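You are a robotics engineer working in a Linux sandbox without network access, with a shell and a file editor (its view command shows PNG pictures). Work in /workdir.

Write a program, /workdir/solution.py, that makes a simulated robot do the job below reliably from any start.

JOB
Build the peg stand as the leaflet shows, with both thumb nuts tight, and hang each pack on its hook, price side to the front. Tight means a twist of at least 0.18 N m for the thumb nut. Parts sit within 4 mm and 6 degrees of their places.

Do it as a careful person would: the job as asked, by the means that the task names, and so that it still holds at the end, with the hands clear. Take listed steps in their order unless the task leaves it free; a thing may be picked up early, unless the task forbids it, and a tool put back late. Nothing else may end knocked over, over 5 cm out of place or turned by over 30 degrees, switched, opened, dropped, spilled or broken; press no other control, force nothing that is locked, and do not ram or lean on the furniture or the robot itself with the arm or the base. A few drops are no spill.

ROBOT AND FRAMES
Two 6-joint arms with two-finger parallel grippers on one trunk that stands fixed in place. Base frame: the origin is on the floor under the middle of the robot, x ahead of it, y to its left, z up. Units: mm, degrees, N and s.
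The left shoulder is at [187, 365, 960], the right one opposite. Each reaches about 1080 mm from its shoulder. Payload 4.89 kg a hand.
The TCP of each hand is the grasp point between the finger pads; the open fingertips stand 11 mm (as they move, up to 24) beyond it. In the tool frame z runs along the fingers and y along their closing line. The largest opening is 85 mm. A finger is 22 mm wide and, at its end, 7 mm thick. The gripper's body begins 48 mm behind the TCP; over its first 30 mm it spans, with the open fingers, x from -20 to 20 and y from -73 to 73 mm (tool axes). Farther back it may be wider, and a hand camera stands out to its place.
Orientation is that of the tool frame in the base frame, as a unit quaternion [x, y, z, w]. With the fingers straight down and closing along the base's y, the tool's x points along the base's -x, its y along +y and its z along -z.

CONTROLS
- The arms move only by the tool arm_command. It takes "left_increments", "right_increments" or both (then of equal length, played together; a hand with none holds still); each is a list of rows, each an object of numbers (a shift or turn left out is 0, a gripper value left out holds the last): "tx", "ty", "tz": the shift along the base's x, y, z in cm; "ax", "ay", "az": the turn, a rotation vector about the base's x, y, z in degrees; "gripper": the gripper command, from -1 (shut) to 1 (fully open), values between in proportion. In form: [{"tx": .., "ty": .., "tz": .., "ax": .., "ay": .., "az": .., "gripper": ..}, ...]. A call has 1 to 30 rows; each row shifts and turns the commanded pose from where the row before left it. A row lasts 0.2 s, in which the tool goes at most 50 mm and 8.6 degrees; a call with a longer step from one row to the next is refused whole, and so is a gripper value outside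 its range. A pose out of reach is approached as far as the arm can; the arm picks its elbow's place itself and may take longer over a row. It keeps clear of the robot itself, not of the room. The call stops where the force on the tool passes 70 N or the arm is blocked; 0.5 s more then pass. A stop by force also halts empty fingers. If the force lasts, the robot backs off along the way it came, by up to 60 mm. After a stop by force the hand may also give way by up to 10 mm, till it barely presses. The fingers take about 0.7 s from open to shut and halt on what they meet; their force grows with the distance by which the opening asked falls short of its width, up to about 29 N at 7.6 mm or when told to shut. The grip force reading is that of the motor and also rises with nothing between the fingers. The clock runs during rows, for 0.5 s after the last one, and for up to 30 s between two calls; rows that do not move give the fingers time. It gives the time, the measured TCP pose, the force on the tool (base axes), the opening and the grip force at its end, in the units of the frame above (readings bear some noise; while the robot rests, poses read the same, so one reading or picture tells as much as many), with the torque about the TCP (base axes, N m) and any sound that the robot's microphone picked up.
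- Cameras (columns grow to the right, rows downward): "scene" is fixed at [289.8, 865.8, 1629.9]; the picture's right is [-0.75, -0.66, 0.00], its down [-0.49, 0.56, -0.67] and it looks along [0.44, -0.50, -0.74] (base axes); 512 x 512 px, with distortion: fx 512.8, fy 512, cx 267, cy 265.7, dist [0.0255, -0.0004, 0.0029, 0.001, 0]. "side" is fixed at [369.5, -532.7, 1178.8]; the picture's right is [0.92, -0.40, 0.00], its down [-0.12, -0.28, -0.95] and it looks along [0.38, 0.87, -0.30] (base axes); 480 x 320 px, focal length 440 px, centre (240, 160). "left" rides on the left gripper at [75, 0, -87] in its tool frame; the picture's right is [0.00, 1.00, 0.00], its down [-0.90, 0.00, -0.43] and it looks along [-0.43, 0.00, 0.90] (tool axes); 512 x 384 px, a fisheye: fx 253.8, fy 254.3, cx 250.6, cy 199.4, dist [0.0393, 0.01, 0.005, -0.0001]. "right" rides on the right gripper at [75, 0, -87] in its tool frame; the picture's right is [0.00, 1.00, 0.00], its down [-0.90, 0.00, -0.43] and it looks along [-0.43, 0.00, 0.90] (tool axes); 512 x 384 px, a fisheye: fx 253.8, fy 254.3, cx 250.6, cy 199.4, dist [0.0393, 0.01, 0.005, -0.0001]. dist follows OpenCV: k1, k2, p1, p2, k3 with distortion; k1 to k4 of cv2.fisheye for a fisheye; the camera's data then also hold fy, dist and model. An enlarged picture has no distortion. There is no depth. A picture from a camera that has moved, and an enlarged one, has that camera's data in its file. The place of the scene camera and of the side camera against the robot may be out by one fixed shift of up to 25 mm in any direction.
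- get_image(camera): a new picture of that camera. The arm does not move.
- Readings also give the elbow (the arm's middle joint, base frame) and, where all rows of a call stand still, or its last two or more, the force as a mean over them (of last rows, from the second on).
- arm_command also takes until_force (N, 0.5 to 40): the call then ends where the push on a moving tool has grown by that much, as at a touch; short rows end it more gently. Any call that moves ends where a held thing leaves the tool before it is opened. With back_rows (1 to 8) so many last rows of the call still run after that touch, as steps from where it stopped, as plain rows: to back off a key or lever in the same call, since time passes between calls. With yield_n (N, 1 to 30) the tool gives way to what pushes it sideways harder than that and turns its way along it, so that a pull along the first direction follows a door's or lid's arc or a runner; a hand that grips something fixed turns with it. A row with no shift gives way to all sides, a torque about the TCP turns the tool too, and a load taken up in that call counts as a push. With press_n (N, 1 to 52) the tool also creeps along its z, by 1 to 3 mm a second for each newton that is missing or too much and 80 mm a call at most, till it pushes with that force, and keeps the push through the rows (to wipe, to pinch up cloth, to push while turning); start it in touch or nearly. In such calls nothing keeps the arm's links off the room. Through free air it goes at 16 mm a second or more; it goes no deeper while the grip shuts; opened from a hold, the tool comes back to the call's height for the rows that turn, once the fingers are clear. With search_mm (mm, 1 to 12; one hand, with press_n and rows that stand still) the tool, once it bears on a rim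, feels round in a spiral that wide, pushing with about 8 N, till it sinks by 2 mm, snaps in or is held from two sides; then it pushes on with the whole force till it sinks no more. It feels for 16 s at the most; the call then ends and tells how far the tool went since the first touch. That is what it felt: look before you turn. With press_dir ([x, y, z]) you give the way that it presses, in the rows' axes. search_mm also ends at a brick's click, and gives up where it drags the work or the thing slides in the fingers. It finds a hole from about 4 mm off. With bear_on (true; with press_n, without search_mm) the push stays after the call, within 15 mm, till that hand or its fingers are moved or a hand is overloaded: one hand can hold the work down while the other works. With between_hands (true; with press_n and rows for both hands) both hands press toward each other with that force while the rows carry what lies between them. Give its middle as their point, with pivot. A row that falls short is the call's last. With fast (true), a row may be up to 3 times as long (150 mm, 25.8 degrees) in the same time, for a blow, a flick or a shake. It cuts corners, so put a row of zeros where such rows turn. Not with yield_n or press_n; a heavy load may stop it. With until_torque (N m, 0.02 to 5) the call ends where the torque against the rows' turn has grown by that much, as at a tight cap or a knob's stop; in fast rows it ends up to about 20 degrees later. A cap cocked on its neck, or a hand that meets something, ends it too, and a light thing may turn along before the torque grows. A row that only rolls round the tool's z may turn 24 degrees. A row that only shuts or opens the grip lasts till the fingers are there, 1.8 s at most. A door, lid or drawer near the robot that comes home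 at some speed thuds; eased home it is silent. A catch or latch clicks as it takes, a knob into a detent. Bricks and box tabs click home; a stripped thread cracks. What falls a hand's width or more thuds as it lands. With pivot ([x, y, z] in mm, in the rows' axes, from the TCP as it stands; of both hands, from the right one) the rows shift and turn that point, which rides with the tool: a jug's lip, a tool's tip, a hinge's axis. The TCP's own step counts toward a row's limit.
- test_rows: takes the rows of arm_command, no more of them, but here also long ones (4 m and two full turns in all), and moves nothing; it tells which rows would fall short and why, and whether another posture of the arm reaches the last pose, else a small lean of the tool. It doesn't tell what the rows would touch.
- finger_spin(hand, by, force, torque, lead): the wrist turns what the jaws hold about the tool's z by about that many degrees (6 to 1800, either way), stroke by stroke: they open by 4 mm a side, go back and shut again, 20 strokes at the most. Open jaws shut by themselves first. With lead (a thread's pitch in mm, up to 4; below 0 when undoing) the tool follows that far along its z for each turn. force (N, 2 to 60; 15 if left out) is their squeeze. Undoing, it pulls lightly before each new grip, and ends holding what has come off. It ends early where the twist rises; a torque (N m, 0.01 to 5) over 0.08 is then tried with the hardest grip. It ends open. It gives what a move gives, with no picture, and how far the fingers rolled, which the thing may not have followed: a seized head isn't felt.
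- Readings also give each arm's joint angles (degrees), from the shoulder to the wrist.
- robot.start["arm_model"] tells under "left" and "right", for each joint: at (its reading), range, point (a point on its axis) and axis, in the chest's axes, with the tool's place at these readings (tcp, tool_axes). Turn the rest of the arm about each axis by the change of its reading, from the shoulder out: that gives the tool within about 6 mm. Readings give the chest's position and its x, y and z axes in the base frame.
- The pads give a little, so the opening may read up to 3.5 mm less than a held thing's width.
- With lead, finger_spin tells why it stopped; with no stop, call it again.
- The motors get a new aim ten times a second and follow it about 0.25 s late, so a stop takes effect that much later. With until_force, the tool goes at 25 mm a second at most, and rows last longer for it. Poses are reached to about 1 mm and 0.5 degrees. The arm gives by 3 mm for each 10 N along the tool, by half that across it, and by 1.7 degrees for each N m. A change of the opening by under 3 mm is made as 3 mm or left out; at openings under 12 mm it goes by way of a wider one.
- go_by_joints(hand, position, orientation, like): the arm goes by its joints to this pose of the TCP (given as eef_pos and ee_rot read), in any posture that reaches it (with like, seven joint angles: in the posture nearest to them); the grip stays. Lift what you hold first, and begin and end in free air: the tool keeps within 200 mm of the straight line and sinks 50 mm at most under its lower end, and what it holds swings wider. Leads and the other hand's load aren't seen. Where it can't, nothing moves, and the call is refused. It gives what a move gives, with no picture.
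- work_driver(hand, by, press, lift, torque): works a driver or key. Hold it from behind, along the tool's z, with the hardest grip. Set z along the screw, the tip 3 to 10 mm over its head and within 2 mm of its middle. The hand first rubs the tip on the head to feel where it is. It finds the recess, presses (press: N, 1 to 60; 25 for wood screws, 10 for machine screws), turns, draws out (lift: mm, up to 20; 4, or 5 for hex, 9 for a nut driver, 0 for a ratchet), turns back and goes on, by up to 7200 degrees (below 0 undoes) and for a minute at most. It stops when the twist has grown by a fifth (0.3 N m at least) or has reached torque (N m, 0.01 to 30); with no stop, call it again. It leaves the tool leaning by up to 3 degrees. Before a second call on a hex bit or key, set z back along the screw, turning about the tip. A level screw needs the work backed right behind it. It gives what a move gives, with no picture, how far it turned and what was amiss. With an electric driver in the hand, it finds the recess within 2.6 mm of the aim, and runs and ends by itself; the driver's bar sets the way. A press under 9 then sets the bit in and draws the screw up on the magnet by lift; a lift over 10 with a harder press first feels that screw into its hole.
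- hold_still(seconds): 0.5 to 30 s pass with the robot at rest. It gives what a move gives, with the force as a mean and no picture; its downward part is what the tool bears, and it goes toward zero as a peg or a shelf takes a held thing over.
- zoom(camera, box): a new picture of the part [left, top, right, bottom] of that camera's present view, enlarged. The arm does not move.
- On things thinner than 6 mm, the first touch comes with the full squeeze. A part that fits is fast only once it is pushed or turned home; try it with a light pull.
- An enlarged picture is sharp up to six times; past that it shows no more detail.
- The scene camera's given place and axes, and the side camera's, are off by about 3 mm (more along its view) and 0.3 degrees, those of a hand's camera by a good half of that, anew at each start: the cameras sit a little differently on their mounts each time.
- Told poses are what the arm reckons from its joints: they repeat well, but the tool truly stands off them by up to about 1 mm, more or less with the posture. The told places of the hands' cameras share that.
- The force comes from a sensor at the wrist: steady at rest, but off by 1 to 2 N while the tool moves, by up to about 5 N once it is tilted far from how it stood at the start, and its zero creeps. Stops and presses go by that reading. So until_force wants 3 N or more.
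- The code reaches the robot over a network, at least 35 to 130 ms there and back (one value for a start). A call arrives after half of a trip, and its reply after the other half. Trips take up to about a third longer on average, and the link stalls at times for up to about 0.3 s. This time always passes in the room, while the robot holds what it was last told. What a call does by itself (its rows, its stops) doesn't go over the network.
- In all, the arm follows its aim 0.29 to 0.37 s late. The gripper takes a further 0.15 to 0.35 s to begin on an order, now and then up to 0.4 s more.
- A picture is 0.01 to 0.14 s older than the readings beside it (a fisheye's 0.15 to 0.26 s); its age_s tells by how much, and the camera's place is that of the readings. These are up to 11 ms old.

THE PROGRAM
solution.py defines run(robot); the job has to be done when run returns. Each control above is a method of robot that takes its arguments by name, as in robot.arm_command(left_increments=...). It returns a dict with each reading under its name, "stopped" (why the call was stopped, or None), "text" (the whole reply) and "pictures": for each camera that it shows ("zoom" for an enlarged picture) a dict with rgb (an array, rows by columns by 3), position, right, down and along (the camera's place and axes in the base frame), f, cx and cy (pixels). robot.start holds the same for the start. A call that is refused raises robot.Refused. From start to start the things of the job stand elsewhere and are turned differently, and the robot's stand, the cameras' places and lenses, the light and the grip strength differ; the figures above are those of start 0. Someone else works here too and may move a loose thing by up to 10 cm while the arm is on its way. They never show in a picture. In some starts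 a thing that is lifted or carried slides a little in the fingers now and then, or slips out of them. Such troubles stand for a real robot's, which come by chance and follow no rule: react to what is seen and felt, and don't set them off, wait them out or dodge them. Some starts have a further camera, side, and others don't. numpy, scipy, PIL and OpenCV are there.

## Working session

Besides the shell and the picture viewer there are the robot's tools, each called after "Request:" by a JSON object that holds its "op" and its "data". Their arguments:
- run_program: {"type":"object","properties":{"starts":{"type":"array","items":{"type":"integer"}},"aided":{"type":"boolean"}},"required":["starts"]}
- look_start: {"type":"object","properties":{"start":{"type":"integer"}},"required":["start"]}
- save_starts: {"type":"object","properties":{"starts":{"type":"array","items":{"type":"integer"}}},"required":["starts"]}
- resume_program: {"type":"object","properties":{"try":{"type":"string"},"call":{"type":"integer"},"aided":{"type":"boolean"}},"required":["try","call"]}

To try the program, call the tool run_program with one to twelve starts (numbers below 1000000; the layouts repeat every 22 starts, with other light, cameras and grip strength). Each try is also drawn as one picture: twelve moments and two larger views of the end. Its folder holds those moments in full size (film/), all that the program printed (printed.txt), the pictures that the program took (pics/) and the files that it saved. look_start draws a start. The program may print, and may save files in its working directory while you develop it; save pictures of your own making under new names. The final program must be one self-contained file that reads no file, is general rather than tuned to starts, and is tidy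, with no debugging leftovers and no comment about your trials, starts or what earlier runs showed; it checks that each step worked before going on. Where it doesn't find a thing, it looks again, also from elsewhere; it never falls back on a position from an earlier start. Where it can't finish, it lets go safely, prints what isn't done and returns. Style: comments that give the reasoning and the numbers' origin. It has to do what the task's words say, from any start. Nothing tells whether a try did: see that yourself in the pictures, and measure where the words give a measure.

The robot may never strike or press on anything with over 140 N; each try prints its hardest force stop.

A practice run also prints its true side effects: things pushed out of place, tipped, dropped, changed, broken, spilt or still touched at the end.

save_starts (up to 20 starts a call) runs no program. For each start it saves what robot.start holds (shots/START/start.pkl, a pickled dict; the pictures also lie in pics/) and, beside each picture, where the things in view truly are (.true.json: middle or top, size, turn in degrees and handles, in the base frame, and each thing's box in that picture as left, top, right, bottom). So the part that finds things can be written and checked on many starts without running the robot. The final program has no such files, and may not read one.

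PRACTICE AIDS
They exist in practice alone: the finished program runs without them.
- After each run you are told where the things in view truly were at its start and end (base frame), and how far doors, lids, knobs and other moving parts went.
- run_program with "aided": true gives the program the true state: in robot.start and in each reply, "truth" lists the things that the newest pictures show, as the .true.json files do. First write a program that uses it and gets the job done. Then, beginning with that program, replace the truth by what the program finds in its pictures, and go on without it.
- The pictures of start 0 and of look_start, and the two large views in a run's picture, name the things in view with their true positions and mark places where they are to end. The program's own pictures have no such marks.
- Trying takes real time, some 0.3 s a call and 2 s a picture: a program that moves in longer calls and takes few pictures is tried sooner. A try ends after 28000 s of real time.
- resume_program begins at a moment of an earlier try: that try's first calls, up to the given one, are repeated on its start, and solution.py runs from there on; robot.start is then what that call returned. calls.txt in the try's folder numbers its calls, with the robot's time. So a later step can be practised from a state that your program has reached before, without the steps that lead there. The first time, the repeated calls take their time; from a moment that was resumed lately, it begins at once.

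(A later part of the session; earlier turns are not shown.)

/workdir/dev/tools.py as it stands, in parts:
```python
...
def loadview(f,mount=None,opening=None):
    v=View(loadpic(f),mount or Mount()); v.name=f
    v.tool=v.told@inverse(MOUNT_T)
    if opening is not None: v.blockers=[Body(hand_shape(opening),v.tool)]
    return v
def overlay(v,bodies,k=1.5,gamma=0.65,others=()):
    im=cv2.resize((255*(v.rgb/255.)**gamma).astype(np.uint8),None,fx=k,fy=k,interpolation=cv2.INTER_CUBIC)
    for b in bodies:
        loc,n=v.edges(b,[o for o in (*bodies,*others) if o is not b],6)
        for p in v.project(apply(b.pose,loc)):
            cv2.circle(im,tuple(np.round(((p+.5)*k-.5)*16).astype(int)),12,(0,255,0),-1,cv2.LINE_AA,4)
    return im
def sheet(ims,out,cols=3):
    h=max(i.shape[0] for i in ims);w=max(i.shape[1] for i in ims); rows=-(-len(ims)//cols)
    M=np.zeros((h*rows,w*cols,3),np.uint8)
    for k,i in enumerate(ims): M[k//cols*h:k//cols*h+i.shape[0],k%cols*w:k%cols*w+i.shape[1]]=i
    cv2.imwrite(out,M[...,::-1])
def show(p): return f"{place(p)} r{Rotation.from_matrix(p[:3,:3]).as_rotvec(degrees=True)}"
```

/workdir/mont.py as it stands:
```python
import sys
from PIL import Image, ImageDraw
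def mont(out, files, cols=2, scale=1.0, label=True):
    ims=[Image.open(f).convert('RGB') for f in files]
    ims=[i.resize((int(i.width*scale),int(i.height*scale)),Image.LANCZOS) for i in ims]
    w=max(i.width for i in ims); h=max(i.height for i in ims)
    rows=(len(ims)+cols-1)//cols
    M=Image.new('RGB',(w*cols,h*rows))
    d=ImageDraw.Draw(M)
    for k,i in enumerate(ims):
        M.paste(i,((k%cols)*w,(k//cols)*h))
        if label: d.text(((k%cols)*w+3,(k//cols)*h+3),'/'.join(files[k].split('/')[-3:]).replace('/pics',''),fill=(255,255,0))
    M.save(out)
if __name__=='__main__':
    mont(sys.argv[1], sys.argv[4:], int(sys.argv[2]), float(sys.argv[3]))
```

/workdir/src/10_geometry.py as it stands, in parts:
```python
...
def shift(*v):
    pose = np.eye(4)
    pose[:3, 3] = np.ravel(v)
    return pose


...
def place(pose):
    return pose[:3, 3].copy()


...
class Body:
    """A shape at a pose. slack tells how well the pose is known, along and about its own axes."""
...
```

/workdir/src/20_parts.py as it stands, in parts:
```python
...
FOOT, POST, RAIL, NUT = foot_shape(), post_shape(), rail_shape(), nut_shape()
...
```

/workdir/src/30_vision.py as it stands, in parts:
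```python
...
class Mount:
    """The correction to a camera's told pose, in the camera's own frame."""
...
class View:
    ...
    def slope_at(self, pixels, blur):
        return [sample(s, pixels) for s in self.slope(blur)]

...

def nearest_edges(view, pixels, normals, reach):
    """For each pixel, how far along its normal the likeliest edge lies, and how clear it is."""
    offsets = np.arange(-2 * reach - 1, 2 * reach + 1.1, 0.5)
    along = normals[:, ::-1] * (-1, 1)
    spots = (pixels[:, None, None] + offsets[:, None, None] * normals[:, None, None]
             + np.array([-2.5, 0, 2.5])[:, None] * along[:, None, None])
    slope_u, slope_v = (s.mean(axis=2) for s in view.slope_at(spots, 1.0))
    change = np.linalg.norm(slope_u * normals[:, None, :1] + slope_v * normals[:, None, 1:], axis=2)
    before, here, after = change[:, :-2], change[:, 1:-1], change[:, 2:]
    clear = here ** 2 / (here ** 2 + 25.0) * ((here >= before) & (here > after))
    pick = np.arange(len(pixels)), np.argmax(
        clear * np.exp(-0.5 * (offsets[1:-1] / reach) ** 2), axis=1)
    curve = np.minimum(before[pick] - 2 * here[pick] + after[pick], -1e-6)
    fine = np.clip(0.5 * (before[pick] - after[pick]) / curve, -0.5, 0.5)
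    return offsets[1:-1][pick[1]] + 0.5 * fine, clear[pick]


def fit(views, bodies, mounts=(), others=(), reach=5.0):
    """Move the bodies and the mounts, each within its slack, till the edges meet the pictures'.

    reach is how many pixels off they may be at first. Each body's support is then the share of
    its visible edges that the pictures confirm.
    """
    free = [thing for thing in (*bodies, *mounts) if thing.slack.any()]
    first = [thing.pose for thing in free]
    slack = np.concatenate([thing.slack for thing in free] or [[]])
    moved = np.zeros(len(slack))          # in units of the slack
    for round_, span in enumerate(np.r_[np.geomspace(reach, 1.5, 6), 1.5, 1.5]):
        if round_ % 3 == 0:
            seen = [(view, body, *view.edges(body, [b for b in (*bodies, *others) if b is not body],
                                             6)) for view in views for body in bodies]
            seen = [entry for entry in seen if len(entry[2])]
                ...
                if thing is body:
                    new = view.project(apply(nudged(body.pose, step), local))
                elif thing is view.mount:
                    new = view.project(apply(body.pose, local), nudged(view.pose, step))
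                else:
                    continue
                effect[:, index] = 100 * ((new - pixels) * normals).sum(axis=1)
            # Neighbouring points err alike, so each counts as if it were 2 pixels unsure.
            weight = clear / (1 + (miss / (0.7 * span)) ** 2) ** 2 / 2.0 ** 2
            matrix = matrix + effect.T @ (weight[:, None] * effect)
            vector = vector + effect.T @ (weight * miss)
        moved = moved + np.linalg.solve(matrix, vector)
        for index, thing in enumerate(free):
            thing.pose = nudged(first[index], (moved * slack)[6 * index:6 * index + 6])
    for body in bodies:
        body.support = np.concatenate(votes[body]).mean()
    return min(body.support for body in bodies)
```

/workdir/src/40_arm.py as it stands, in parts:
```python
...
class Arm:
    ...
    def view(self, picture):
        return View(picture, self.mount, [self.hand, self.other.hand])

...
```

```bash
cd /workdir && cat src/40_arm.py; cat dev/tools.py dev/build.sh dev/exp.py dev/t1.py
```

```text
# ----------------------------------------------------------------------------------------------
# The arms.
# ----------------------------------------------------------------------------------------------

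DOWN = frame((0, 0, 0), -Z, Y)      # fingers down, closing along y, camera toward the robot
CAMERA = frame((75, 0, -87), (-0.4312, 0, 0.9023), -X)      # in the tool's frame
FULL_OPENING = 85.0


class Trouble(Exception):
    """A step did not go as planned."""


class Link:
    """The connection to the robot, with its newest readings."""

    def __init__(self, robot):
        self.robot, self.readings = robot, dict(robot.start)

    def call(self, control, **arguments):
        try:
            reply = getattr(self.robot, control)(**arguments)
        except self.robot.Refused as refusal:
            raise Trouble(f"{control} was refused: {refusal}") from refusal
        self.readings.update(reply)
        return reply


class Chain:
    """The kinematics of one arm, from the robot's own arm model."""

    def __init__(self, model, chest):
        self.used = np.flatnonzero(np.linalg.norm(model["axis"], axis=1))
        self.zero, self.limits, self.points, self.axes = (
            np.array(model[key], float)[self.used] for key in ("at", "range", "point", "axis"))
        self.chest = chest
        self.tool = frame(model["tcp"], model["tool_axes"][2], np.array(model["tool_axes"][1]))
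        # Stay 3 degrees off the joints' stops, and keep the elbow bent: near a straight elbow
        # the model's error of up to 6 mm would decide whether a pose is in reach.
        self.limits += (3, -3)
        self.limits[2, 0] = 16

    def forward(self, joints):
        """The tool's pose, and a point and the direction of each joint's axis."""
        pose, points, axes = self.chest, [], []
        for point, axis, angle in zip(self.points, self.axes, joints - self.zero):
            points.append(apply(pose, point))
            axes.append(pose[:3, :3] @ axis)
            step = turn(axis, angle)
            step[:3, 3] = point - step[:3, :3] @ point
            pose = pose @ step
        return pose @ self.tool, np.array(points), np.array(axes)

    def solve(self, goal, joints):
        """The joint angles nearest to the given ones that reach the goal, or None."""
        for _ in range(25):
            pose, points, axes = self.forward(joints)
            miss = np.r_[place(goal) - place(pose), 300 * np.radians(rotation_between(pose, goal))]
            if np.linalg.norm(miss) < 1:
                return joints
            effect = np.vstack([np.cross(axes, place(pose) - points).T, 300 * axes.T])
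            step = np.degrees(np.linalg.solve(effect.T @ effect + 100 * np.eye(6), effect.T @ miss))
            joints = joints + step * min(1, 25 / np.abs(step).max())
        return None

    def allows(self, joints):
        return (joints is not None and (joints >= self.limits[:, 0]).all()
                and (joints <= self.limits[:, 1]).all())

    def spine(self, joints):
        """Points along the middle of the forearm and the wrist."""
        points = self.forward(joints)[1]
        return np.vstack([np.linspace(points[2], points[3], 9), points[4]])


class Arm:
    def __init__(self, link, side):
        self.link, self.side = link, side
        chest = link.readings["chest axes"]
        self.chain = Chain(link.readings["arm_model"][side],
                           frame(link.readings["chest position"], chest[2], np.array(chest[1])))
        self.mount = Mount()
        self.load = None        # the held Body, with its pose in the tool's frame
        self.lens = None
        self.other = None
        self.resync()

    # -- readings

    def reading(self, name):
        return np.array(self.link.readings[f"{self.side}_{name}"], float)

    @property
    def pose(self):
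        pose = shift(self.reading("eef_pos"))
        pose[:3, :3] = Rotation.from_quat(self.reading("ee_rot")).as_matrix()
        return pose

    @property
    def joints(self):
        return self.reading("joint angles")[self.chain.used]

    @property
    def opening(self):
        return float(self.reading("width"))

    @property
    def hand(self):
        return Body(hand_shape(self.opening), self.pose)

    # -- moving

    def resync(self):
        self.aim, self.samples = self.pose, 1

    def track(self):
        """Rows add to the commanded pose, which the joints follow only to within a dead band of
        about 0.5 mm. The sum of all rows, drawn toward the mean reading, tells it best."""
        self.samples = min(self.samples + 1, 8)
        self.aim = (shift((place(self.pose) - place(self.aim)) / self.samples + place(self.aim))
                    @ turn(rotation_between(self.aim, self.pose) / self.samples)
                    @ shift(-place(self.aim)) @ self.aim)

    def line(self, start, end, step, joints):
        """Poses along a straight move and their joint angles, or None if it is out of reach.

        The roll about the tool's z goes whichever way round the last joint allows.
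        """
        lean = np.cross(axis_of(start, 2), axis_of(end, 2))
        lean *= angle_between(axis_of(start, 2), axis_of(end, 2)) / max(np.linalg.norm(lean), 1e-9)
        roll = heading((inverse(turn(lean) @ start) @ end)[:3, 0])
        for roll in (roll, roll - np.copysign(360, roll)):
            # A row may turn by 8.6 degrees; 8 leaves room for the rounding.
            count = int(np.ceil(max(distance(start, end) / step,
                                    np.hypot(np.linalg.norm(lean), roll) / 8, 1e-3)))
            poses, postures = [], [joints]
            for share in np.arange(1, count + 1) / count:
                poses.append(turn(lean, share) @ start @ turn(Z, share * roll))
                poses[-1][:3, 3] = place(start) + share * (place(end) - place(start))
                postures.append(self.chain.solve(poses[-1], postures[-1]))
                if postures[-1] is None:
                    return None
            if self.chain.allows(postures[-1]):
                return poses, postures[1:]
            if self.chain.allows(postures[-1] * (1, 1, 1, 1, 1, 0)) is False:
                break
        return None

    def path(self, stops, step, start=None, joints=None):
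        poses = [self.aim if start is None else start]
        postures = [self.joints if joints is None else joints]
        for stop in stops:
            line = self.line(poses[-1], stop, step, postures[-1])
            if line is None:
                return None
            poses, postures = poses + line[0], postures + line[1]
        return poses, postures

    def send(self, rows, **options):
        return self.link.call("arm_command", **{f"{self.side}_increments": rows}, **options)

    def rows(self, stops, step):
        path = self.path(stops, step)
        if path is None:
            raise Trouble("a pose is out of the arm's reach")
        return [dict(zip(("tx", "ty", "tz", "ax", "ay", "az"),
                         map(float, np.r_[(place(b) - place(a)) / 10, rotation_between(a, b)])))
                for a, b in itertools.pairwise(path[0])]

    def move(self, *stops, step=45.0, opening=None):
        """Go through the stops in free air, step mm a row, and let the arm come to rest: it
        follows 0.4 s late, and a picture may be another 0.26 s old."""
        rows = self.rows(stops, step) + [{}] * 3
        if opening is not None:
            rows[0] = dict(rows[0], gripper=self.command_for(opening))
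        for first in range(0, len(rows), 30):
            reply = self.send(rows[first:first + 30])
            if reply["stopped"]:
                self.resync()
                raise Trouble(f"a move {reply['stopped']}")
        if distance(self.pose, stops[-1]) > 5:
            self.resync()
            raise Trouble("a move fell short")
        self.aim = stops[-1]
        self.track()

    def feel(self, *stops, force, step=4.0):
        """Go slowly through the stops till the tool pushes with this force; tell if it did."""
        start = self.aim
        rows = self.rows(stops, step)
        for first in range(0, len(rows), 30):
            reply = self.send(rows[first:first + 30], until_force=force)
            if reply["stopped"]:
                break
        if not reply["stopped"]:
            self.aim = stops[-1]
            return False
        if len(stops) > 1 or "as much as was asked" not in reply["stopped"]:
            self.resync()
        else:       # the commanded pose stays on the line, as far along as the tool got
            way = unit(place(stops[0]) - place(start))
            self.aim = shift(way * np.dot(place(self.pose) - place(start), way)) @ start
        return True

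    @staticmethod
    def command_for(opening):
        return float(np.clip(2 * opening / FULL_OPENING - 1, -1, 1))

    def grip(self, opening):
        self.send([{"gripper": self.command_for(opening)}])
        return self.opening

    # -- keeping clear

    def clearance(self, poses, postures, obstacles, opening, limit):
        """The least gap, up to limit, that the hand, its load and the forearm leave."""
        skin = hand_shape(opening).skin
        if self.load is not None:
            skin = np.vstack([skin, apply(self.load.pose, self.load.shape.skin)])
        points = np.vstack([apply(pose, skin) for pose in poses])
        spine = np.vstack([self.chain.spine(joints) for joints in postures])
        for body in obstacles:      # the forearm and the wrist are some 55 mm in radius
            limit = min(body.gap(points, limit), body.gap(spine, limit + 55) - 55)
        return limit

    def room_at(self, poses, obstacles, opening, limit=15.0):
        """The clearance along a move that begins at the first pose; -inf if it is out of reach."""
        joints = self.chain.solve(poses[0], self.joints)
        if joints is not None:
            joints[-1] = (joints[-1] + 180) % 360 - 180
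        path = self.path(poses[1:], 8, poses[0], joints) if self.chain.allows(joints) else None
        return -np.inf if path is None else self.clearance(*path, obstacles, opening, limit)

    def travel(self, goal, obstacles, opening=None):
        """Go to the goal by the shortest clear route: straight, or up, across and down, with
        the high corners drawn toward the robot where the reach or an overhang asks for that."""
        widest = max(self.opening, opening or 0)
        needed = min(self.room_at([pose], obstacles, widest, 20) for pose in (self.aim, goal))
        if needed == -np.inf:
            raise Trouble("a pose is out of the arm's reach")
        ends = (self.aim, goal)
        top = max(pose[2, 3] for pose in ends)
        routes = [[goal]] + [
            [shift(-back, 0, top + rise - pose[2, 3]) @ pose for back, pose in zip(backs, ends)]
            + [goal] for rise in (0, 40, 80, 130, 180, 240)
            for backs in itertools.product((0, 50, 110, 190), repeat=2)]
        routes.sort(key=lambda stops: sum(map(distance, [self.aim] + stops, stops)))
        for stops in routes:
            if any(self.room_at([stop], obstacles, widest, 20) < needed - 1 for stop in stops):
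                continue
            path = self.path(stops, 15)
            if path and self.clearance(*path, obstacles, widest, 20) >= needed - 1:
                return self.move(*stops, opening=opening)
        raise Trouble("there is no clear way for the arm")

    # -- looking

    def view(self, picture):
        return View(picture, self.mount, [self.hand, self.other.hand])

    def look_wide(self):
        self.lens = self.link.call("get_image", camera=self.side)["pictures"][self.side]
        return self.view(self.lens)

    def look(self, point, radius):
        """An enlarged picture of what lies within radius of the point."""
        if self.lens is None:
            self.look_wide()
        wide = View(self.lens, self.mount)
        wide.told = self.pose @ CAMERA
        # Enlarging by more than six times shows no more detail.
        half = np.clip(radius / wide.pixel_size(point), wide.size[0] / 12, wide.size[1] / 2 - 1)
        middle = np.clip(wide.project(point), half, wide.size - half)
        reply = self.link.call("zoom", camera=self.side,
                               box=[int(v) for v in (*(middle - half), *(middle + half))])
        return self.view(reply["pictures"]["zoom"])
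import json,glob,sys,os
_src=''.join(open(f).read() for f in sorted(glob.glob('/workdir/src/*.py')))
exec(compile(_src,'src','exec'),globals())
np.set_printoptions(precision=2,suppress=True,linewidth=170)
def loadpic(f):
    f=f.replace('.png','').replace('.json','')
    c=json.load(open(f+'.json')); c['rgb']=cv2.imread(f+'.png')[...,::-1].copy(); return c
MOUNT_T=frame((75,0,-87),(-0.4312,0,0.9023),np.array([-0.9023,0,-0.4312]))
def loadview(f,mount=None,opening=None):
    v=View(loadpic(f),mount or Mount()); v.name=f
    v.tool=v.told@inverse(MOUNT_T)
    if opening is not None: v.blockers=[Body(hand_shape(opening),v.tool)]
    return v
def overlay(v,bodies,k=1.5,gamma=0.65,others=()):
    im=cv2.resize((255*(v.rgb/255.)**gamma).astype(np.uint8),None,fx=k,fy=k,interpolation=cv2.INTER_CUBIC)
    for b in bodies:
        loc,n=v.edges(b,[o for o in (*bodies,*others) if o is not b],6)
        for p in v.project(apply(b.pose,loc)):
            cv2.circle(im,tuple(np.round(((p+.5)*k-.5)*16).astype(int)),12,(0,255,0),-1,cv2.LINE_AA,4)
    return im
def sheet(ims,out,cols=3):
    h=max(i.shape[0] for i in ims);w=max(i.shape[1] for i in ims); rows=-(-len(ims)//cols)
    M=np.zeros((h*rows,w*cols,3),np.uint8)
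    for k,i in enumerate(ims): M[k//cols*h:k//cols*h+i.shape[0],k%cols*w:k%cols*w+i.shape[1]]=i
    cv2.imwrite(out,M[...,::-1])
def show(p): return f"{place(p)} r{Rotation.from_matrix(p[:3,:3]).as_rotvec(degrees=True)}"
#!/bin/bash
# build.sh final | dev [extra files]
cd /workdir
if [ "$1" = final ]; then cat src/*.py > solution.py; else shift; cat src/*.py "$@" > solution.py; fi
python3 -m py_compile solution.py && rm -rf __pycache__
def run(robot):
    link=Link(robot); L,R=Arm(link,'left'),Arm(link,'right'); L.other,R.other=R,L
    A=np.array
    L.move(shift(0,0,1100-L.pose[2,3])@L.pose, shift(775,370,1110)@DOWN)
    L.look_wide()
    for y in (70,370,670): L.look(A([795,y,760]),190)
    S=A([860,500,790.])
    for h,yaws in ((140,(0,90,170)),(45,(170,90,0,-90)),(140,(-90,))):
        for a in yaws:
            L.move(shift(S+Z*h)@turn(Z,a)@DOWN); L.look(S,35)
    for t,a in (((30,0,0),0),((-30,0,0),0),((0,-30,0),0)):
        L.move(shift(S)@turn(t)@shift(Z*70)@turn(Z,a)@DOWN); L.look(S,35)
    S=A([860,240,790.])
    for h in (140,45):
        L.move(shift(S+Z*h)@DOWN); L.look(S,35)
    L.move(shift(S+Z*240)@DOWN)
    for w in (85,40,16,0):
        L.grip(w); L.look(apply(L.pose,(0,0,-10)),75); print(L.opening)
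    L.move(shift(860,400,1050)@turn(Y,-35)@DOWN,opening=85); L.look_wide(); L.look(A([1090,400,860]),230)
exec(open('/workdir/dev/tools.py').read())
import time
P='runs/004_start0/pics/'; m=Mount()
V={n:loadview(P+f'{n:03d}_zoom',m,85) for n in (3,8,9,10,15,16,17,22,28,29,30,36,37,38,43)}
foot=Body(FOOT,shift(860,370,749),(2,2,2,.1,.1,1)); rail=Body(RAIL,shift(704,438,749)@turn(Z,3),(2,2,1,.1,.1,1)); post=Body(POST,shift(710,610,749),(1,1,1,.3,.3,1))
hooks=[Body(HOOK,shift(895,y,789)@turn(Y,-1),(2,2,1,.1,1,1)) for y in (595,670,745)]
t=time.time()
fit([V[n] for n in (15,16,17,22,28,29,30,36,37,38)],[foot,rail],[m],reach=10); print(time.time()-t)
print('mount',show(m.pose)); 
fit([V[n] for n in (3,8,9,10,43)],[post,*hooks],reach=6)
for b in (foot,rail,post,*hooks): print(show(b.pose),b.support)
sheet([overlay(V[n],[foot,rail,post,*hooks],1) for n in (3,8,22,29,38,43)],'v/a.png')
```

```bash
cd /workdir && P=runs/010_start0/pics; python3 mont.py v/a.png 4 0.8 $P/002_left.png $P/003_zoom.png $P/004_zoom.png $P/005_zoom.png $P/008_zoom.png $P/010_zoom.png $P/013_zoom.png $P/015_zoom.png $P/018_zoom.png $P/020_zoom.png $P/023_zoom.png $P/025_zoom.png; python3 mont.py v/b.png 4 0.8 $P/028_zoom.png $P/030_zoom.png $P/033_zoom.png $P/035_zoom.png $P/038_zoom.png $P/041_zoom.png $P/044_zoom.png $P/046_zoom.png $P/048_zoom.png $P/051_left.png $P/052_zoom.png; cat runs/010_start0/calls.txt | cut -c1-120 | head -60
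```

```text
1 4.2 s arm_command
2 4.3 s get_image
3 4.5 s zoom
4 4.6 s zoom
5 4.8 s zoom
6 7.4 s arm_command
7 7.6 s zoom
8 11.4 s arm_command
9 11.5 s zoom
10 14.9 s arm_command
11 15.0 s zoom
12 17.1 s arm_command
13 17.2 s zoom
14 20.6 s arm_command
15 20.7 s zoom
16 24.5 s arm_command
17 24.7 s zoom
18 28.5 s arm_command
19 28.6 s zoom
20 30.6 s arm_command
21 30.8 s zoom
22 34.6 s arm_command
23 34.7 s zoom
24 37.7 s arm_command
25 37.8 s zoom
26 40.4 s arm_command
27 40.6 s zoom
28 43.4 s arm_command
29 43.5 s zoom
30 45.5 s arm_command
31 45.6 s zoom
32 48.0 s arm_command
33 49.0 s arm_command
34 49.1 s zoom
35 50.8 s arm_command
36 50.9 s zoom
37 52.5 s arm_command
38 52.6 s zoom
39 54.0 s arm_command
40 54.1 s zoom
41 56.6 s arm_command
42 56.7 s get_image
43 56.8 s zoom
```

View /workdir/v/a.png

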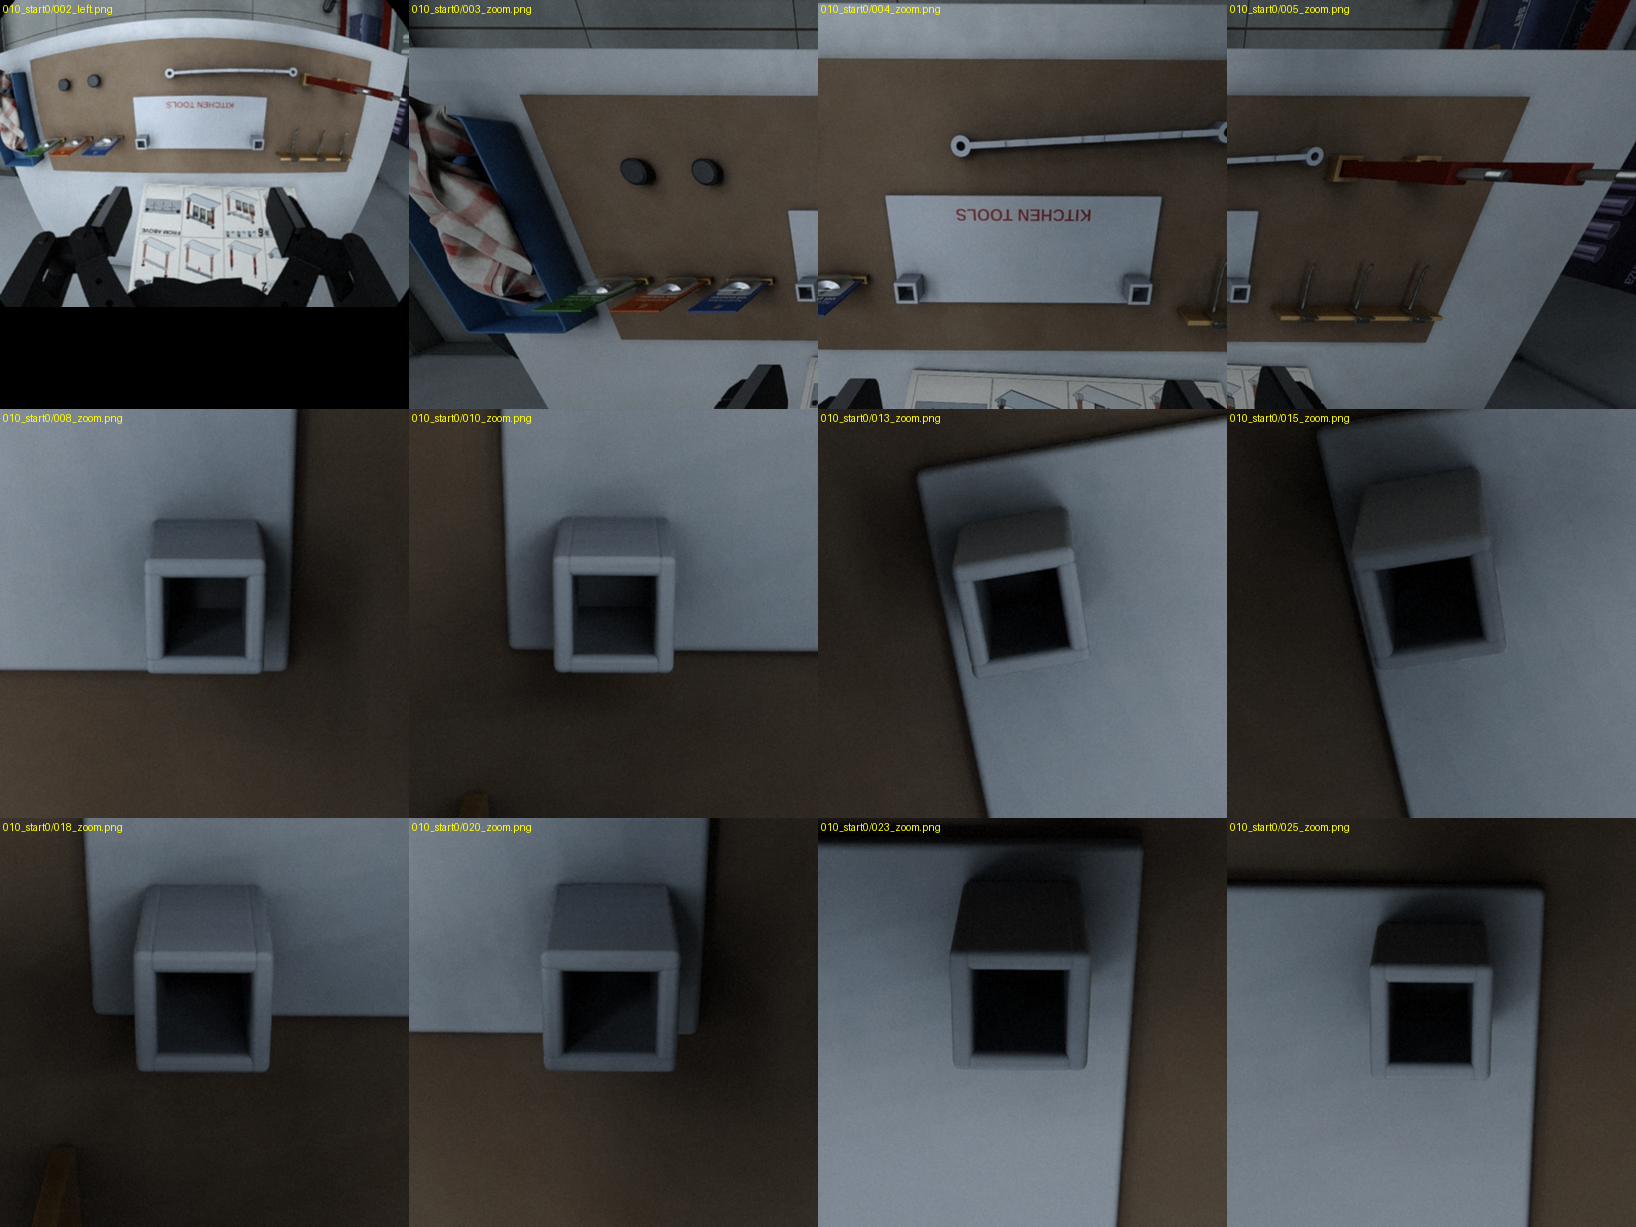

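View /workdir/v/b.png

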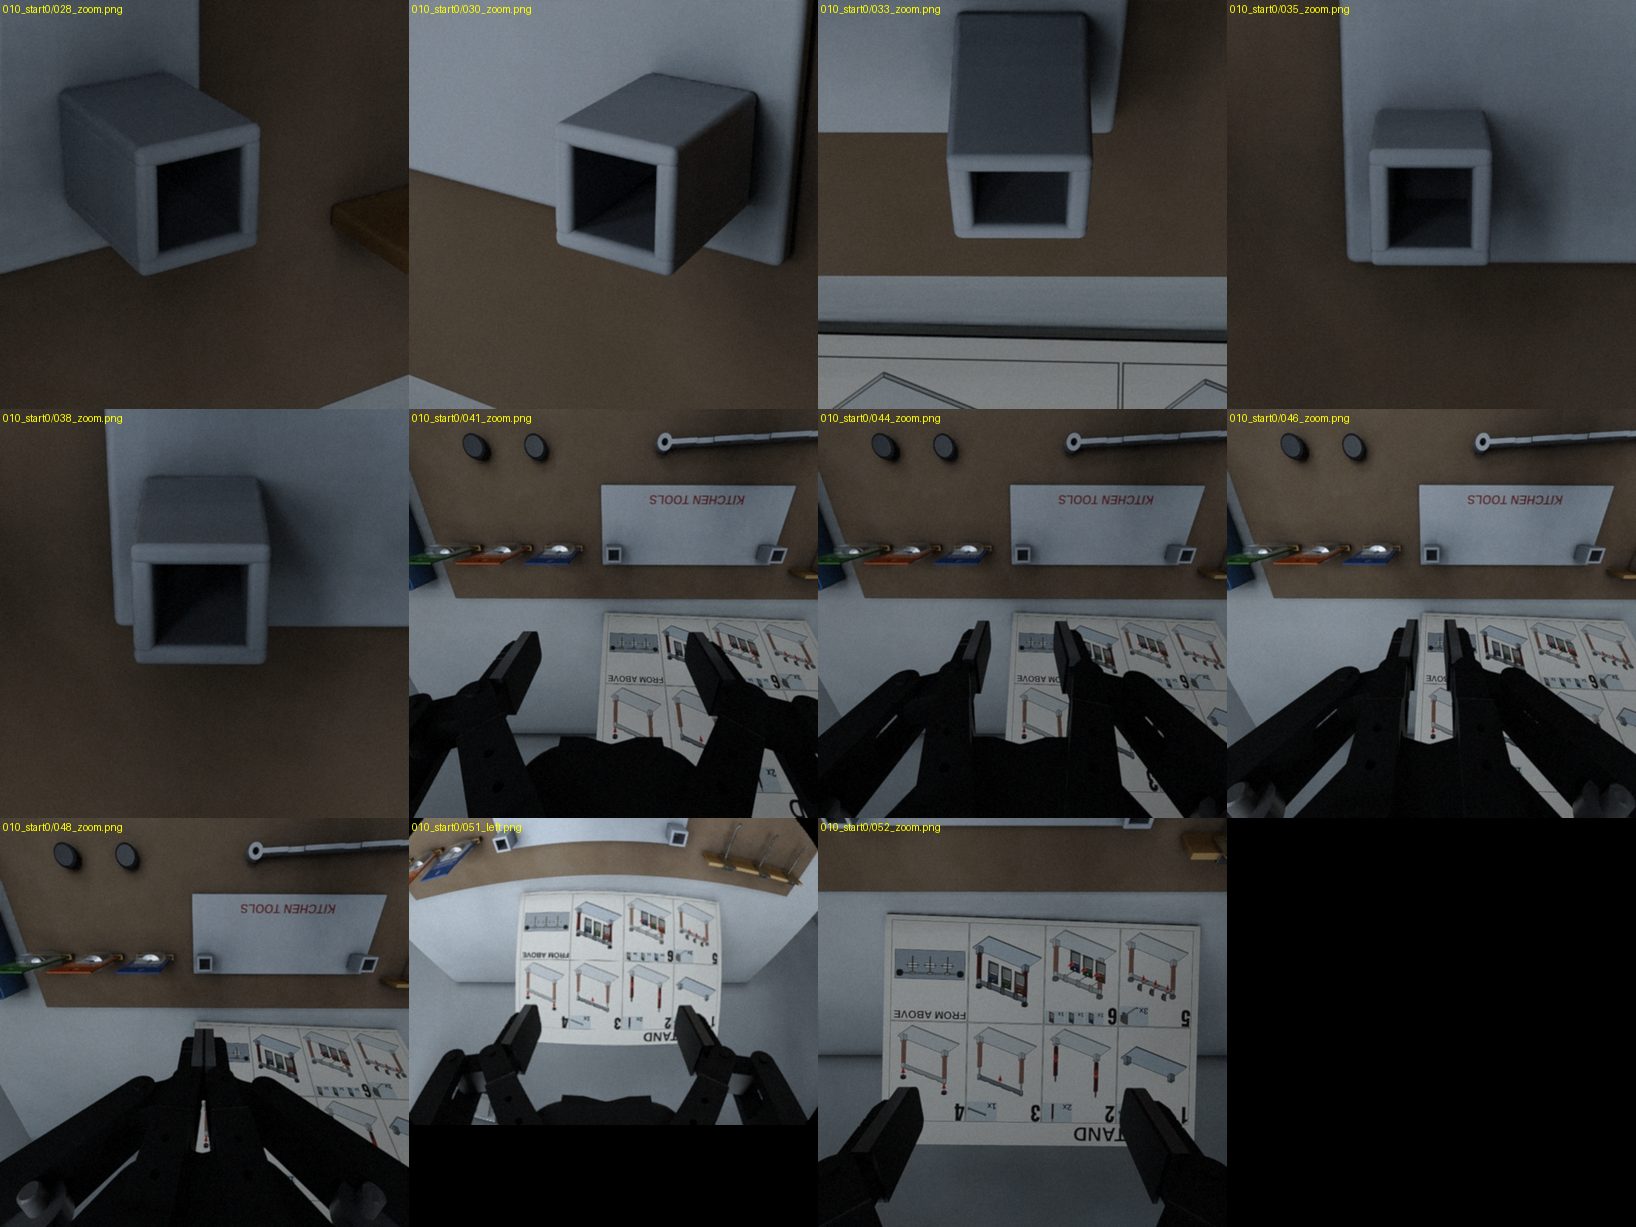

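```bash
cd /workdir && cat > dev/t2.py <<'EOF'
exec(open('/workdir/dev/tools.py').read())
import time
for s in (0,1,6):
    P=f'runs/010_start{s}/pics/'
    fs=sorted(glob.glob(P+'*_zoom.png'))
    sock=fs[3:16]
    for name,idx in (('all',range(13)),('4 low+1',(0,3,4,5,6)),('low+tilt',(3,5,6,8,9,10)),('5',(0,3,5,8,9)),('3',(0,3,5))):
        m=Mount(); V=[loadview(f,m,85) for f in sock]
        foot=Body(FOOT,shift(860,370,749),(2,2,2,.2,.2,1))
        t=time.time()
        fit([V[i] for i in idx],[foot],[m],reach=14)
        print(s,name,'mount',show(m.pose),'foot',show(foot.pose),'%.2f'%foot.support,'%.1fs'%(time.time()-t))
        if name=='all':
            # per-view residual (in-plane shift of the foot, mm)
            for v in V:
                b=Body(FOOT,foot.pose,(2,2,0,0,0,0)); fit([v],[b],reach=5)
                print('    ',(place(b.pose)-place(foot.pose))[:2],'%.2f'%b.support,end='')
            print()
            if s==0: sheet([overlay(V[i],[foot],1) for i in (0,3,5,8,10,12)],'v/a.png')
EOF
python3 dev/t2.py
```

```text
0 all mount [-0.34  0.41  0.36] r[ 0.12  0.12 -0.09] foot [859.98 370.   749.11] r[-0.04  0.01 -0.02] 0.31 1.5s
     [-0.26 -0.41] 0.52     [ 0.16 -1.11] 0.81     [-0.01  0.52] 0.57     [0.26 0.43] 0.61     [ 0.51 -0.97] 0.79     [-1.24 -0.67] 0.71     [-0.92  0.29] 0.63     [-0.65 -0.31] 0.55     [-0.9  -0.79] 0.63     [-0.94 -0.64] 0.68     [-0.84 -0.78] 0.84     [-1.21 -0.08] 0.76     [-1.17 -0.43] 0.63
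0 4 low+1 mount [-0.45 -0.08  0.1 ] r[-0.06  0.18  0.07] foot [859.63 370.09 749.1 ] r[ 0.02 -0.05 -0.22] 0.32 0.5s
0 low+tilt mount [-0.42 -0.24  0.16] r[-0.09  0.16 -0.07] foot [859.81 370.11 748.96] r[ 0.   -0.01 -0.12] 0.25 0.6s
0 5 mount [-0.64 -0.02 -0.  ] r[-0.03  0.24  0.03] foot [859.86 370.15 749.06] r[ 0.01  0.03 -0.09] 0.29 0.5s
0 3 mount [-0.54  0.02  0.09] r[-0.02  0.21  0.08] foot [859.54 370.13 749.07] r[-0.    0.   -0.24] 0.36 0.2s
1 all mount [-0.26  0.    0.65] r[0.04 0.07 0.01] foot [859.93 369.97 749.14] r[-0.03  0.04 -0.04] 0.23 1.1s
     [0.95 0.82] 0.84     [-0.76  0.67] 0.58     [-0.4   0.08] 0.28     [0.03 0.03] 0.39     [-0.15  0.58] 0.45     [0.66 0.76] 0.79     [ 0.74 -0.11] 0.56     [ 1.18 -0.03] 0.53     [0.56 1.28] 0.44     [0.08 0.56] 0.78     [1.75 0.99] 0.81     [1.38 0.98] 0.88     [0.55 0.3 ] 0.43
1 4 low+1 mount [-0.06  0.2   0.41] r[ 0.05  0.   -0.02] foot [859.77 369.99 749.34] r[ 0.09  0.05 -0.12] 0.23 0.5s
1 low+tilt mount [-0.65  0.04  0.76] r[0.08 0.21 0.06] foot [859.83 369.98 748.89] r[-0.    0.07 -0.08] 0.26 0.5s
1 5 mount [-0.35  0.33  0.49] r[ 0.11  0.1  -0.05] foot [860.03 370.05 749.11] r[0.04 0.06 0.01] 0.30 0.5s
1 3 mount [-0.22  0.45  0.37] r[ 0.11  0.05 -0.  ] foot [859.55 370.07 749.15] r[ 0.11  0.01 -0.18] 0.26 0.3s
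6 all mount [ 0.2  -0.   -0.24] r[-0.02 -0.06  0.11] foot [860.04 370.1  748.88] r[0.07 0.11 0.06] 0.31 1.4s
     [0. 0.] 0.00     [0. 0.] 0.00     [0. 0.] 0.00     [0. 0.] 0.00     [0. 0.] 0.00     [0. 0.] 0.00     [0. 0.] 0.00     [0. 0.] 0.00     [0. 0.] 0.00     [0. 0.] 0.00     [0. 0.] 0.00     [0. 0.] 0.00     [0. 0.] 0.00
6 4 low+1 mount [-0.    0.33 -0.13] r[ 0.08 -0.01 -0.01] foot [859.77 370.12 748.79] r[ 0.19  0.21 -0.03] 0.30 0.5s
6 low+tilt mount [-0.03  0.3   0.29] r[0.09 0.02 0.06] foot [859.83 370.05 748.93] r[ 0.05  0.03 -0.04] 0.29 0.7s
6 5 mount [ 0.14  0.15 -0.64] r[ 0.07 -0.03  0.06] foot [859.18 370.05 748.84] r[ 0.01  0.15 -0.29] 0.33 0.5s
6 3 mount [-0.11 -0.17 -0.94] r[ 0.03  0.04 -0.02] foot [859.31 370.11 748.29] r[ 0.04  0.12 -0.26] 0.39 0.3s
```

View /workdir/v/a.png

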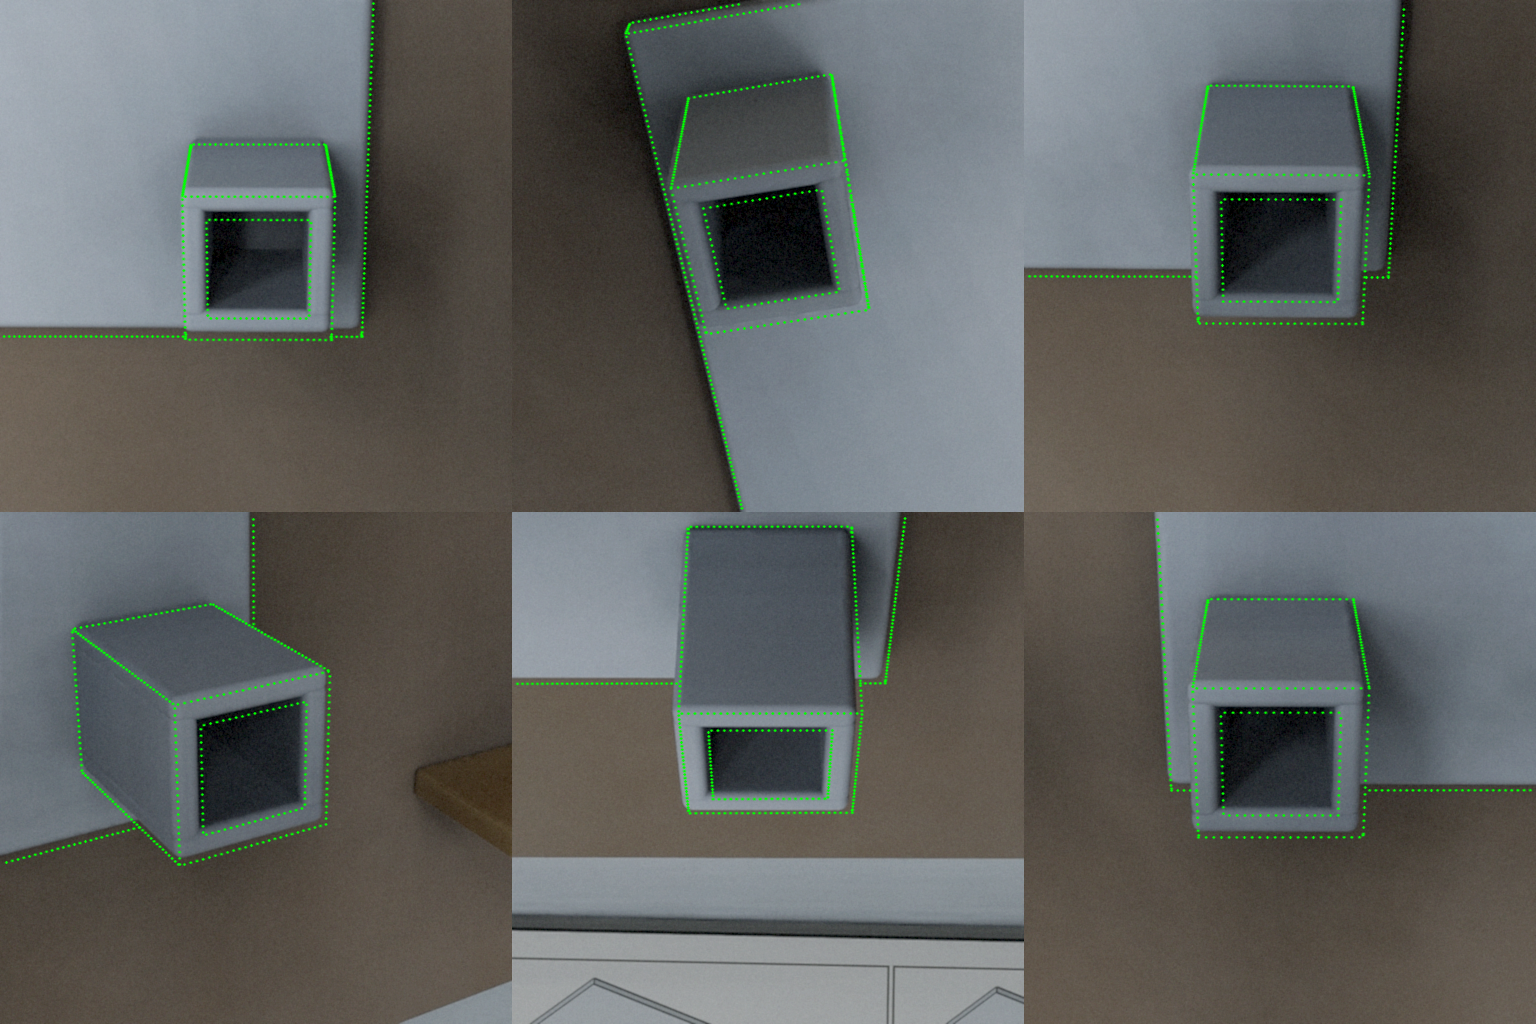

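```bash
cd /workdir && python3 - <<'EOF'
import re
s=open('src/30_vision.py').read()
a=s.index('def nearest_edges'); b=s.index('def fit(')
new='''def nearest_edges(view, pixels, normals, reach):
    """For each pixel, how far along its normal the likeliest edge lies, and how clear it is.

    Rounded corners and shadows lay further edges beside the true ones. So all pixels first vote
    on one shift of the whole outline, and each then takes the clearest edge near that.
    """
    offsets = np.arange(-1.5 * reach - 4, 1.5 * reach + 4.1, 0.5)
    along = normals[:, ::-1] * (-1, 1)
    spots = (pixels[:, None, None] + offsets[:, None, None] * normals[:, None, None]
             + np.array([-2.5, 0, 2.5])[:, None] * along[:, None, None])
    slope_u, slope_v = (s.mean(axis=2) for s in view.slope_at(spots, 1.0))
    change = np.linalg.norm(slope_u * normals[:, None, :1] + slope_v * normals[:, None, 1:], axis=2)
    before, here, after = change[:, :-2], change[:, 1:-1], change[:, 2:]
    offsets, rows, width = offsets[1:-1], np.arange(len(pixels)), max(1.5, reach / 4)
    rival = 0.5 * here.max(axis=1, keepdims=True)
    clear = here ** 2 / (here ** 2 + rival ** 2 + 25.0) * ((here >= before) & (here > after))

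    shifts = np.array(list(itertools.product(np.linspace(-reach, reach, 17), repeat=2)))
    shifts = shifts[np.linalg.norm(shifts, axis=1) <= reach]
    spread = cv2.GaussianBlur(clear, (0, 1), 2 * width)
    votes = spread[rows, np.round(2 * (shifts @ normals.T - offsets[0])).astype(int)].sum(axis=1)
    expected = normals @ shifts[np.argmax(votes * (1 - 0.1 * (shifts ** 2).sum(axis=1) / reach ** 2))]

    score = clear * np.exp(-0.5 * ((offsets - expected[:, None]) / width) ** 2)
    pick = rows, np.argmax(score, axis=1)
    curve = np.minimum(before[pick] - 2 * here[pick] + after[pick], -1e-6)
    fine = np.clip(0.5 * (before[pick] - after[pick]) / curve, -0.5, 0.5)
    return offsets[pick[1]] + 0.5 * fine, score[pick] / 0.8


'''
s=s[:a]+new+s[b:]
s=s.replace("weight = clear / (1 + (miss / (0.7 * span)) ** 2) ** 2 / 2.0 ** 2","weight = clear / (1 + (miss / span) ** 2) / 2.0 ** 2")
open('src/30_vision.py','w').write(s)
EOF
python3 dev/t2.py
```

```text
0 all mount [ 0.18  0.52 -0.45] r[ 0.11  0.08 -0.14] foot [860.05 370.04 748.83] r[ 0.02 -0.01  0.05] 0.27 1.3s
     [0. 0.] 0.00     [0. 0.] 0.00     [0. 0.] 0.00     [0. 0.] 0.00     [0. 0.] 0.00     [0. 0.] 0.00     [0. 0.] 0.00     [0. 0.] 0.00     [0. 0.] 0.00     [0. 0.] 0.00     [0. 0.] 0.00     [0. 0.] 0.00     [0. 0.] 0.00
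0 4 low+1 mount [-0.54 -0.38 -0.54] r[-0.14  0.26  0.11] foot [859.77 370.25 748.77] r[ 0.04 -0.18 -0.2 ] 0.28 0.5s
0 low+tilt mount [-0.55 -1.22 -0.91] r[-0.44  0.29  0.11] foot [859.4  370.21 748.72] r[ 0.03 -0.1  -0.28] 0.22 0.4s
0 5 mount [-0.18 -0.02 -0.67] r[-0.08  0.17  0.14] foot [859.64 370.19 749.09] r[ 0.03 -0.06 -0.2 ] 0.27 0.4s
0 3 mount [-0.79 -0.34 -0.51] r[-0.12  0.32  0.15] foot [859.86 370.32 748.69] r[ 0.05 -0.13 -0.15] 0.35 0.2s
1 all mount [-0.42  0.12  0.41] r[ 0.08  0.09 -0.12] foot [860.02 370.08 749.4 ] r[-0.05  0.19  0.02] 0.18 0.9s
     [0.73 0.57] 0.65     [-1.51  0.37] 0.69     [-0.32 -1.26] 0.37     [-1.47 -0.11] 0.45     [-0.14  0.35] 0.34     [0.54 0.66] 0.60     [ 0.74 -0.12] 0.46     [ 1.06 -1.33] 0.51     [1.28 1.12] 0.52     [-0.06  0.5 ] 0.63     [1.99 0.86] 0.66     [0.86 0.89] 0.70     [0.1  1.15] 0.63
1 4 low+1 mount [-0.21  0.19  0.76] r[0.08 0.   0.01] foot [860.12 370.09 749.55] r[ 0.11 -0.02 -0.06] 0.21 0.4s
1 low+tilt mount [-1.14 -0.45  0.51] r[-0.07  0.32 -0.06] foot [860.13 370.05 749.17] r[-0.07  0.12  0.03] 0.21 0.5s
1 5 mount [-0.71  0.26  0.07] r[ 0.08  0.18 -0.16] foot [860.25 370.17 749.21] r[0.08 0.17 0.08] 0.24 0.4s
1 3 mount [0. 0. 0.] r[0. 0. 0.] foot [860. 370. 749.] r[0. 0. 0.] 0.00 0.3s
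6 all mount [ 0.19  0.33 -0.34] r[ 0.08 -0.05  0.14] foot [859.91 370.05 748.96] r[0.03 0.23 0.05] 0.21 1.4s
     [0. 0.] 0.00     [0. 0.] 0.00     [0. 0.] 0.00     [0. 0.] 0.00     [0. 0.] 0.00     [0. 0.] 0.00     [0. 0.] 0.00     [0. 0.] 0.00     [0. 0.] 0.00     [0. 0.] 0.00     [0. 0.] 0.00     [0. 0.] 0.00     [0. 0.] 0.00
6 4 low+1 mount [-0.28  0.56 -0.79] r[0.16 0.09 0.04] foot [859.75 370.21 748.19] r[ 0.42  0.26 -0.03] 0.22 0.5s
6 low+tilt mount [0.24 0.43 0.22] r[ 0.12 -0.07  0.21] foot [859.43 370.1  748.95] r[ 0.06  0.12 -0.16] 0.19 0.7s
6 5 mount [-0.06  0.58 -0.47] r[0.21 0.06 0.15] foot [858.72 370.09 748.79] r[-0.04  0.36 -0.42] 0.24 0.5s
6 3 mount [-0.48 -0.15 -1.2 ] r[0.06 0.17 0.03] foot [859.01 370.18 748.07] r[ 0.05  0.15 -0.4 ] 0.31 0.2s
```

```bash
cd /workdir && sed -i 's/return (enter < leave) \& (leave > 0) \& (enter < 1)/return (enter < leave) \& (leave > 0) \& (leave < 1)/' src/10_geometry.py && python3 dev/t2.py
```

```text
0 all mount [ 0.8   0.28 -0.95] r[-0.2  -0.01 -0.24] foot [859.97 370.07 748.88] r[ 0.06 -0.01  0.03] 0.61 1.8s
     [-0.24  0.02] 0.70     [-0.03  0.03] 0.74     [0.11 0.16] 0.59     [ 0.22 -0.03] 0.59     [0.01 0.03] 0.70     [-0.16  0.05] 0.59     [ 0.07 -0.32] 0.52     [ 0.02 -0.28] 0.57     [0.09 0.09] 0.56     [-0.08  0.24] 0.58     [ 0.59 -0.18] 0.66     [-0.01  0.1 ] 0.73     [ 0.06 -0.04] 0.69
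0 4 low+1 mount [ 0.98 -0.33 -0.68] r[-0.36 -0.08 -0.1 ] foot [859.57 370.11 748.2 ] r[ 0.2  -0.05 -0.17] 0.61 0.7s
0 low+tilt mount [ 1.97  1.58 -0.66] r[ 0.24 -0.42  0.21] foot [858.53 370.1  748.44] r[ 0.21  0.2  -0.54] 0.58 0.9s
0 5 mount [ 0.47  0.04 -0.7 ] r[-0.31  0.07 -0.28] foot [860.28 370.19 748.37] r[ 0.23 -0.11  0.09] 0.61 0.8s
0 3 mount [ 1.    0.22 -0.68] r[-0.26 -0.08 -0.09] foot [859.62 370.13 748.31] r[ 0.22 -0.08 -0.16] 0.63 0.4s
1 all mount [-1.41 -1.04 -3.38] r[-0.09  0.02  0.05] foot [860.03 369.74 749.62] r[ 0.11 -0.    0.06] 0.66 2.0s
     [-0.14 -0.03] 0.71     [-0.06 -0.25] 0.77     [0.03 0.13] 0.66     [0.1  0.08] 0.61     [0.05 0.05] 0.71     [-0.04  0.02] 0.61     [-0.08 -0.19] 0.65     [ 0.2  -0.24] 0.67     [ 0.18 -0.13] 0.60     [-0.39 -0.07] 0.59     [0.25 0.08] 0.70     [ 0.09 -0.02] 0.81     [-0.16  0.11] 0.66
1 4 low+1 mount [-1.28 -1.55 -0.99] r[-0.06  0.    0.01] foot [859.84 369.59 748.68] r[-0.02  0.06  0.03] 0.68 0.7s
1 low+tilt mount [ 0.02 -0.61 -2.51] r[ 0.17 -0.47  0.53] foot [858.21 369.8  749.16] r[ 0.16  0.19 -0.6 ] 0.63 0.8s
1 5 mount [-0.85 -1.13 -2.11] r[-0.08 -0.16  0.57] foot [858.84 369.83 749.01] r[ 0.22 -0.02 -0.44] 0.62 0.7s
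1 3 mount [-1.31 -1.12 -0.77] r[0.02 0.01 0.05] foot [859.96 369.67 748.75] r[0.04 0.08 0.1 ] 0.68 0.4s
6 all mount [ 2.11 -1.28 -4.53] r[-0.31  0.04 -0.  ] foot [859.75 369.51 749.1 ] r[0.04 0.05 0.01] 0.66 1.5s
     [ 0.01 -0.15] 0.78     [0.03 0.08] 0.79     [ 0.07 -0.07] 0.64     [0.44 0.04] 0.63     [-0.07 -0.24] 0.78     [-0.16  0.16] 0.68     [-0.06 -0.27] 0.61     [-0.05 -0.01] 0.65     [-0.03  0.28] 0.62     [0.5  0.27] 0.63     [-0.37 -0.21] 0.66     [-0.09  0.22] 0.80     [0.11 0.06] 0.75
6 4 low+1 mount [ 1.78 -1.59 -2.62] r[-0.18  0.14  0.04] foot [859.84 369.58 746.89] r[0.16 0.15 0.09] 0.66 0.4s
6 low+tilt mount [ 2.25  0.11 -4.64] r[ 0.15 -0.02 -0.59] foot [860.81 369.67 748.55] r[0.3  0.37 0.55] 0.61 0.8s
6 5 mount [ 0.81 -1.21 -4.5 ] r[-0.36  0.43 -0.39] foot [861.4  369.75 748.59] r[ 0.31 -0.06  0.59] 0.63 0.8s
6 3 mount [ 1.7  -1.34 -2.62] r[-0.2   0.16  0.06] foot [860.03 369.62 747.28] r[0.16 0.01 0.06] 0.70 0.4s
```

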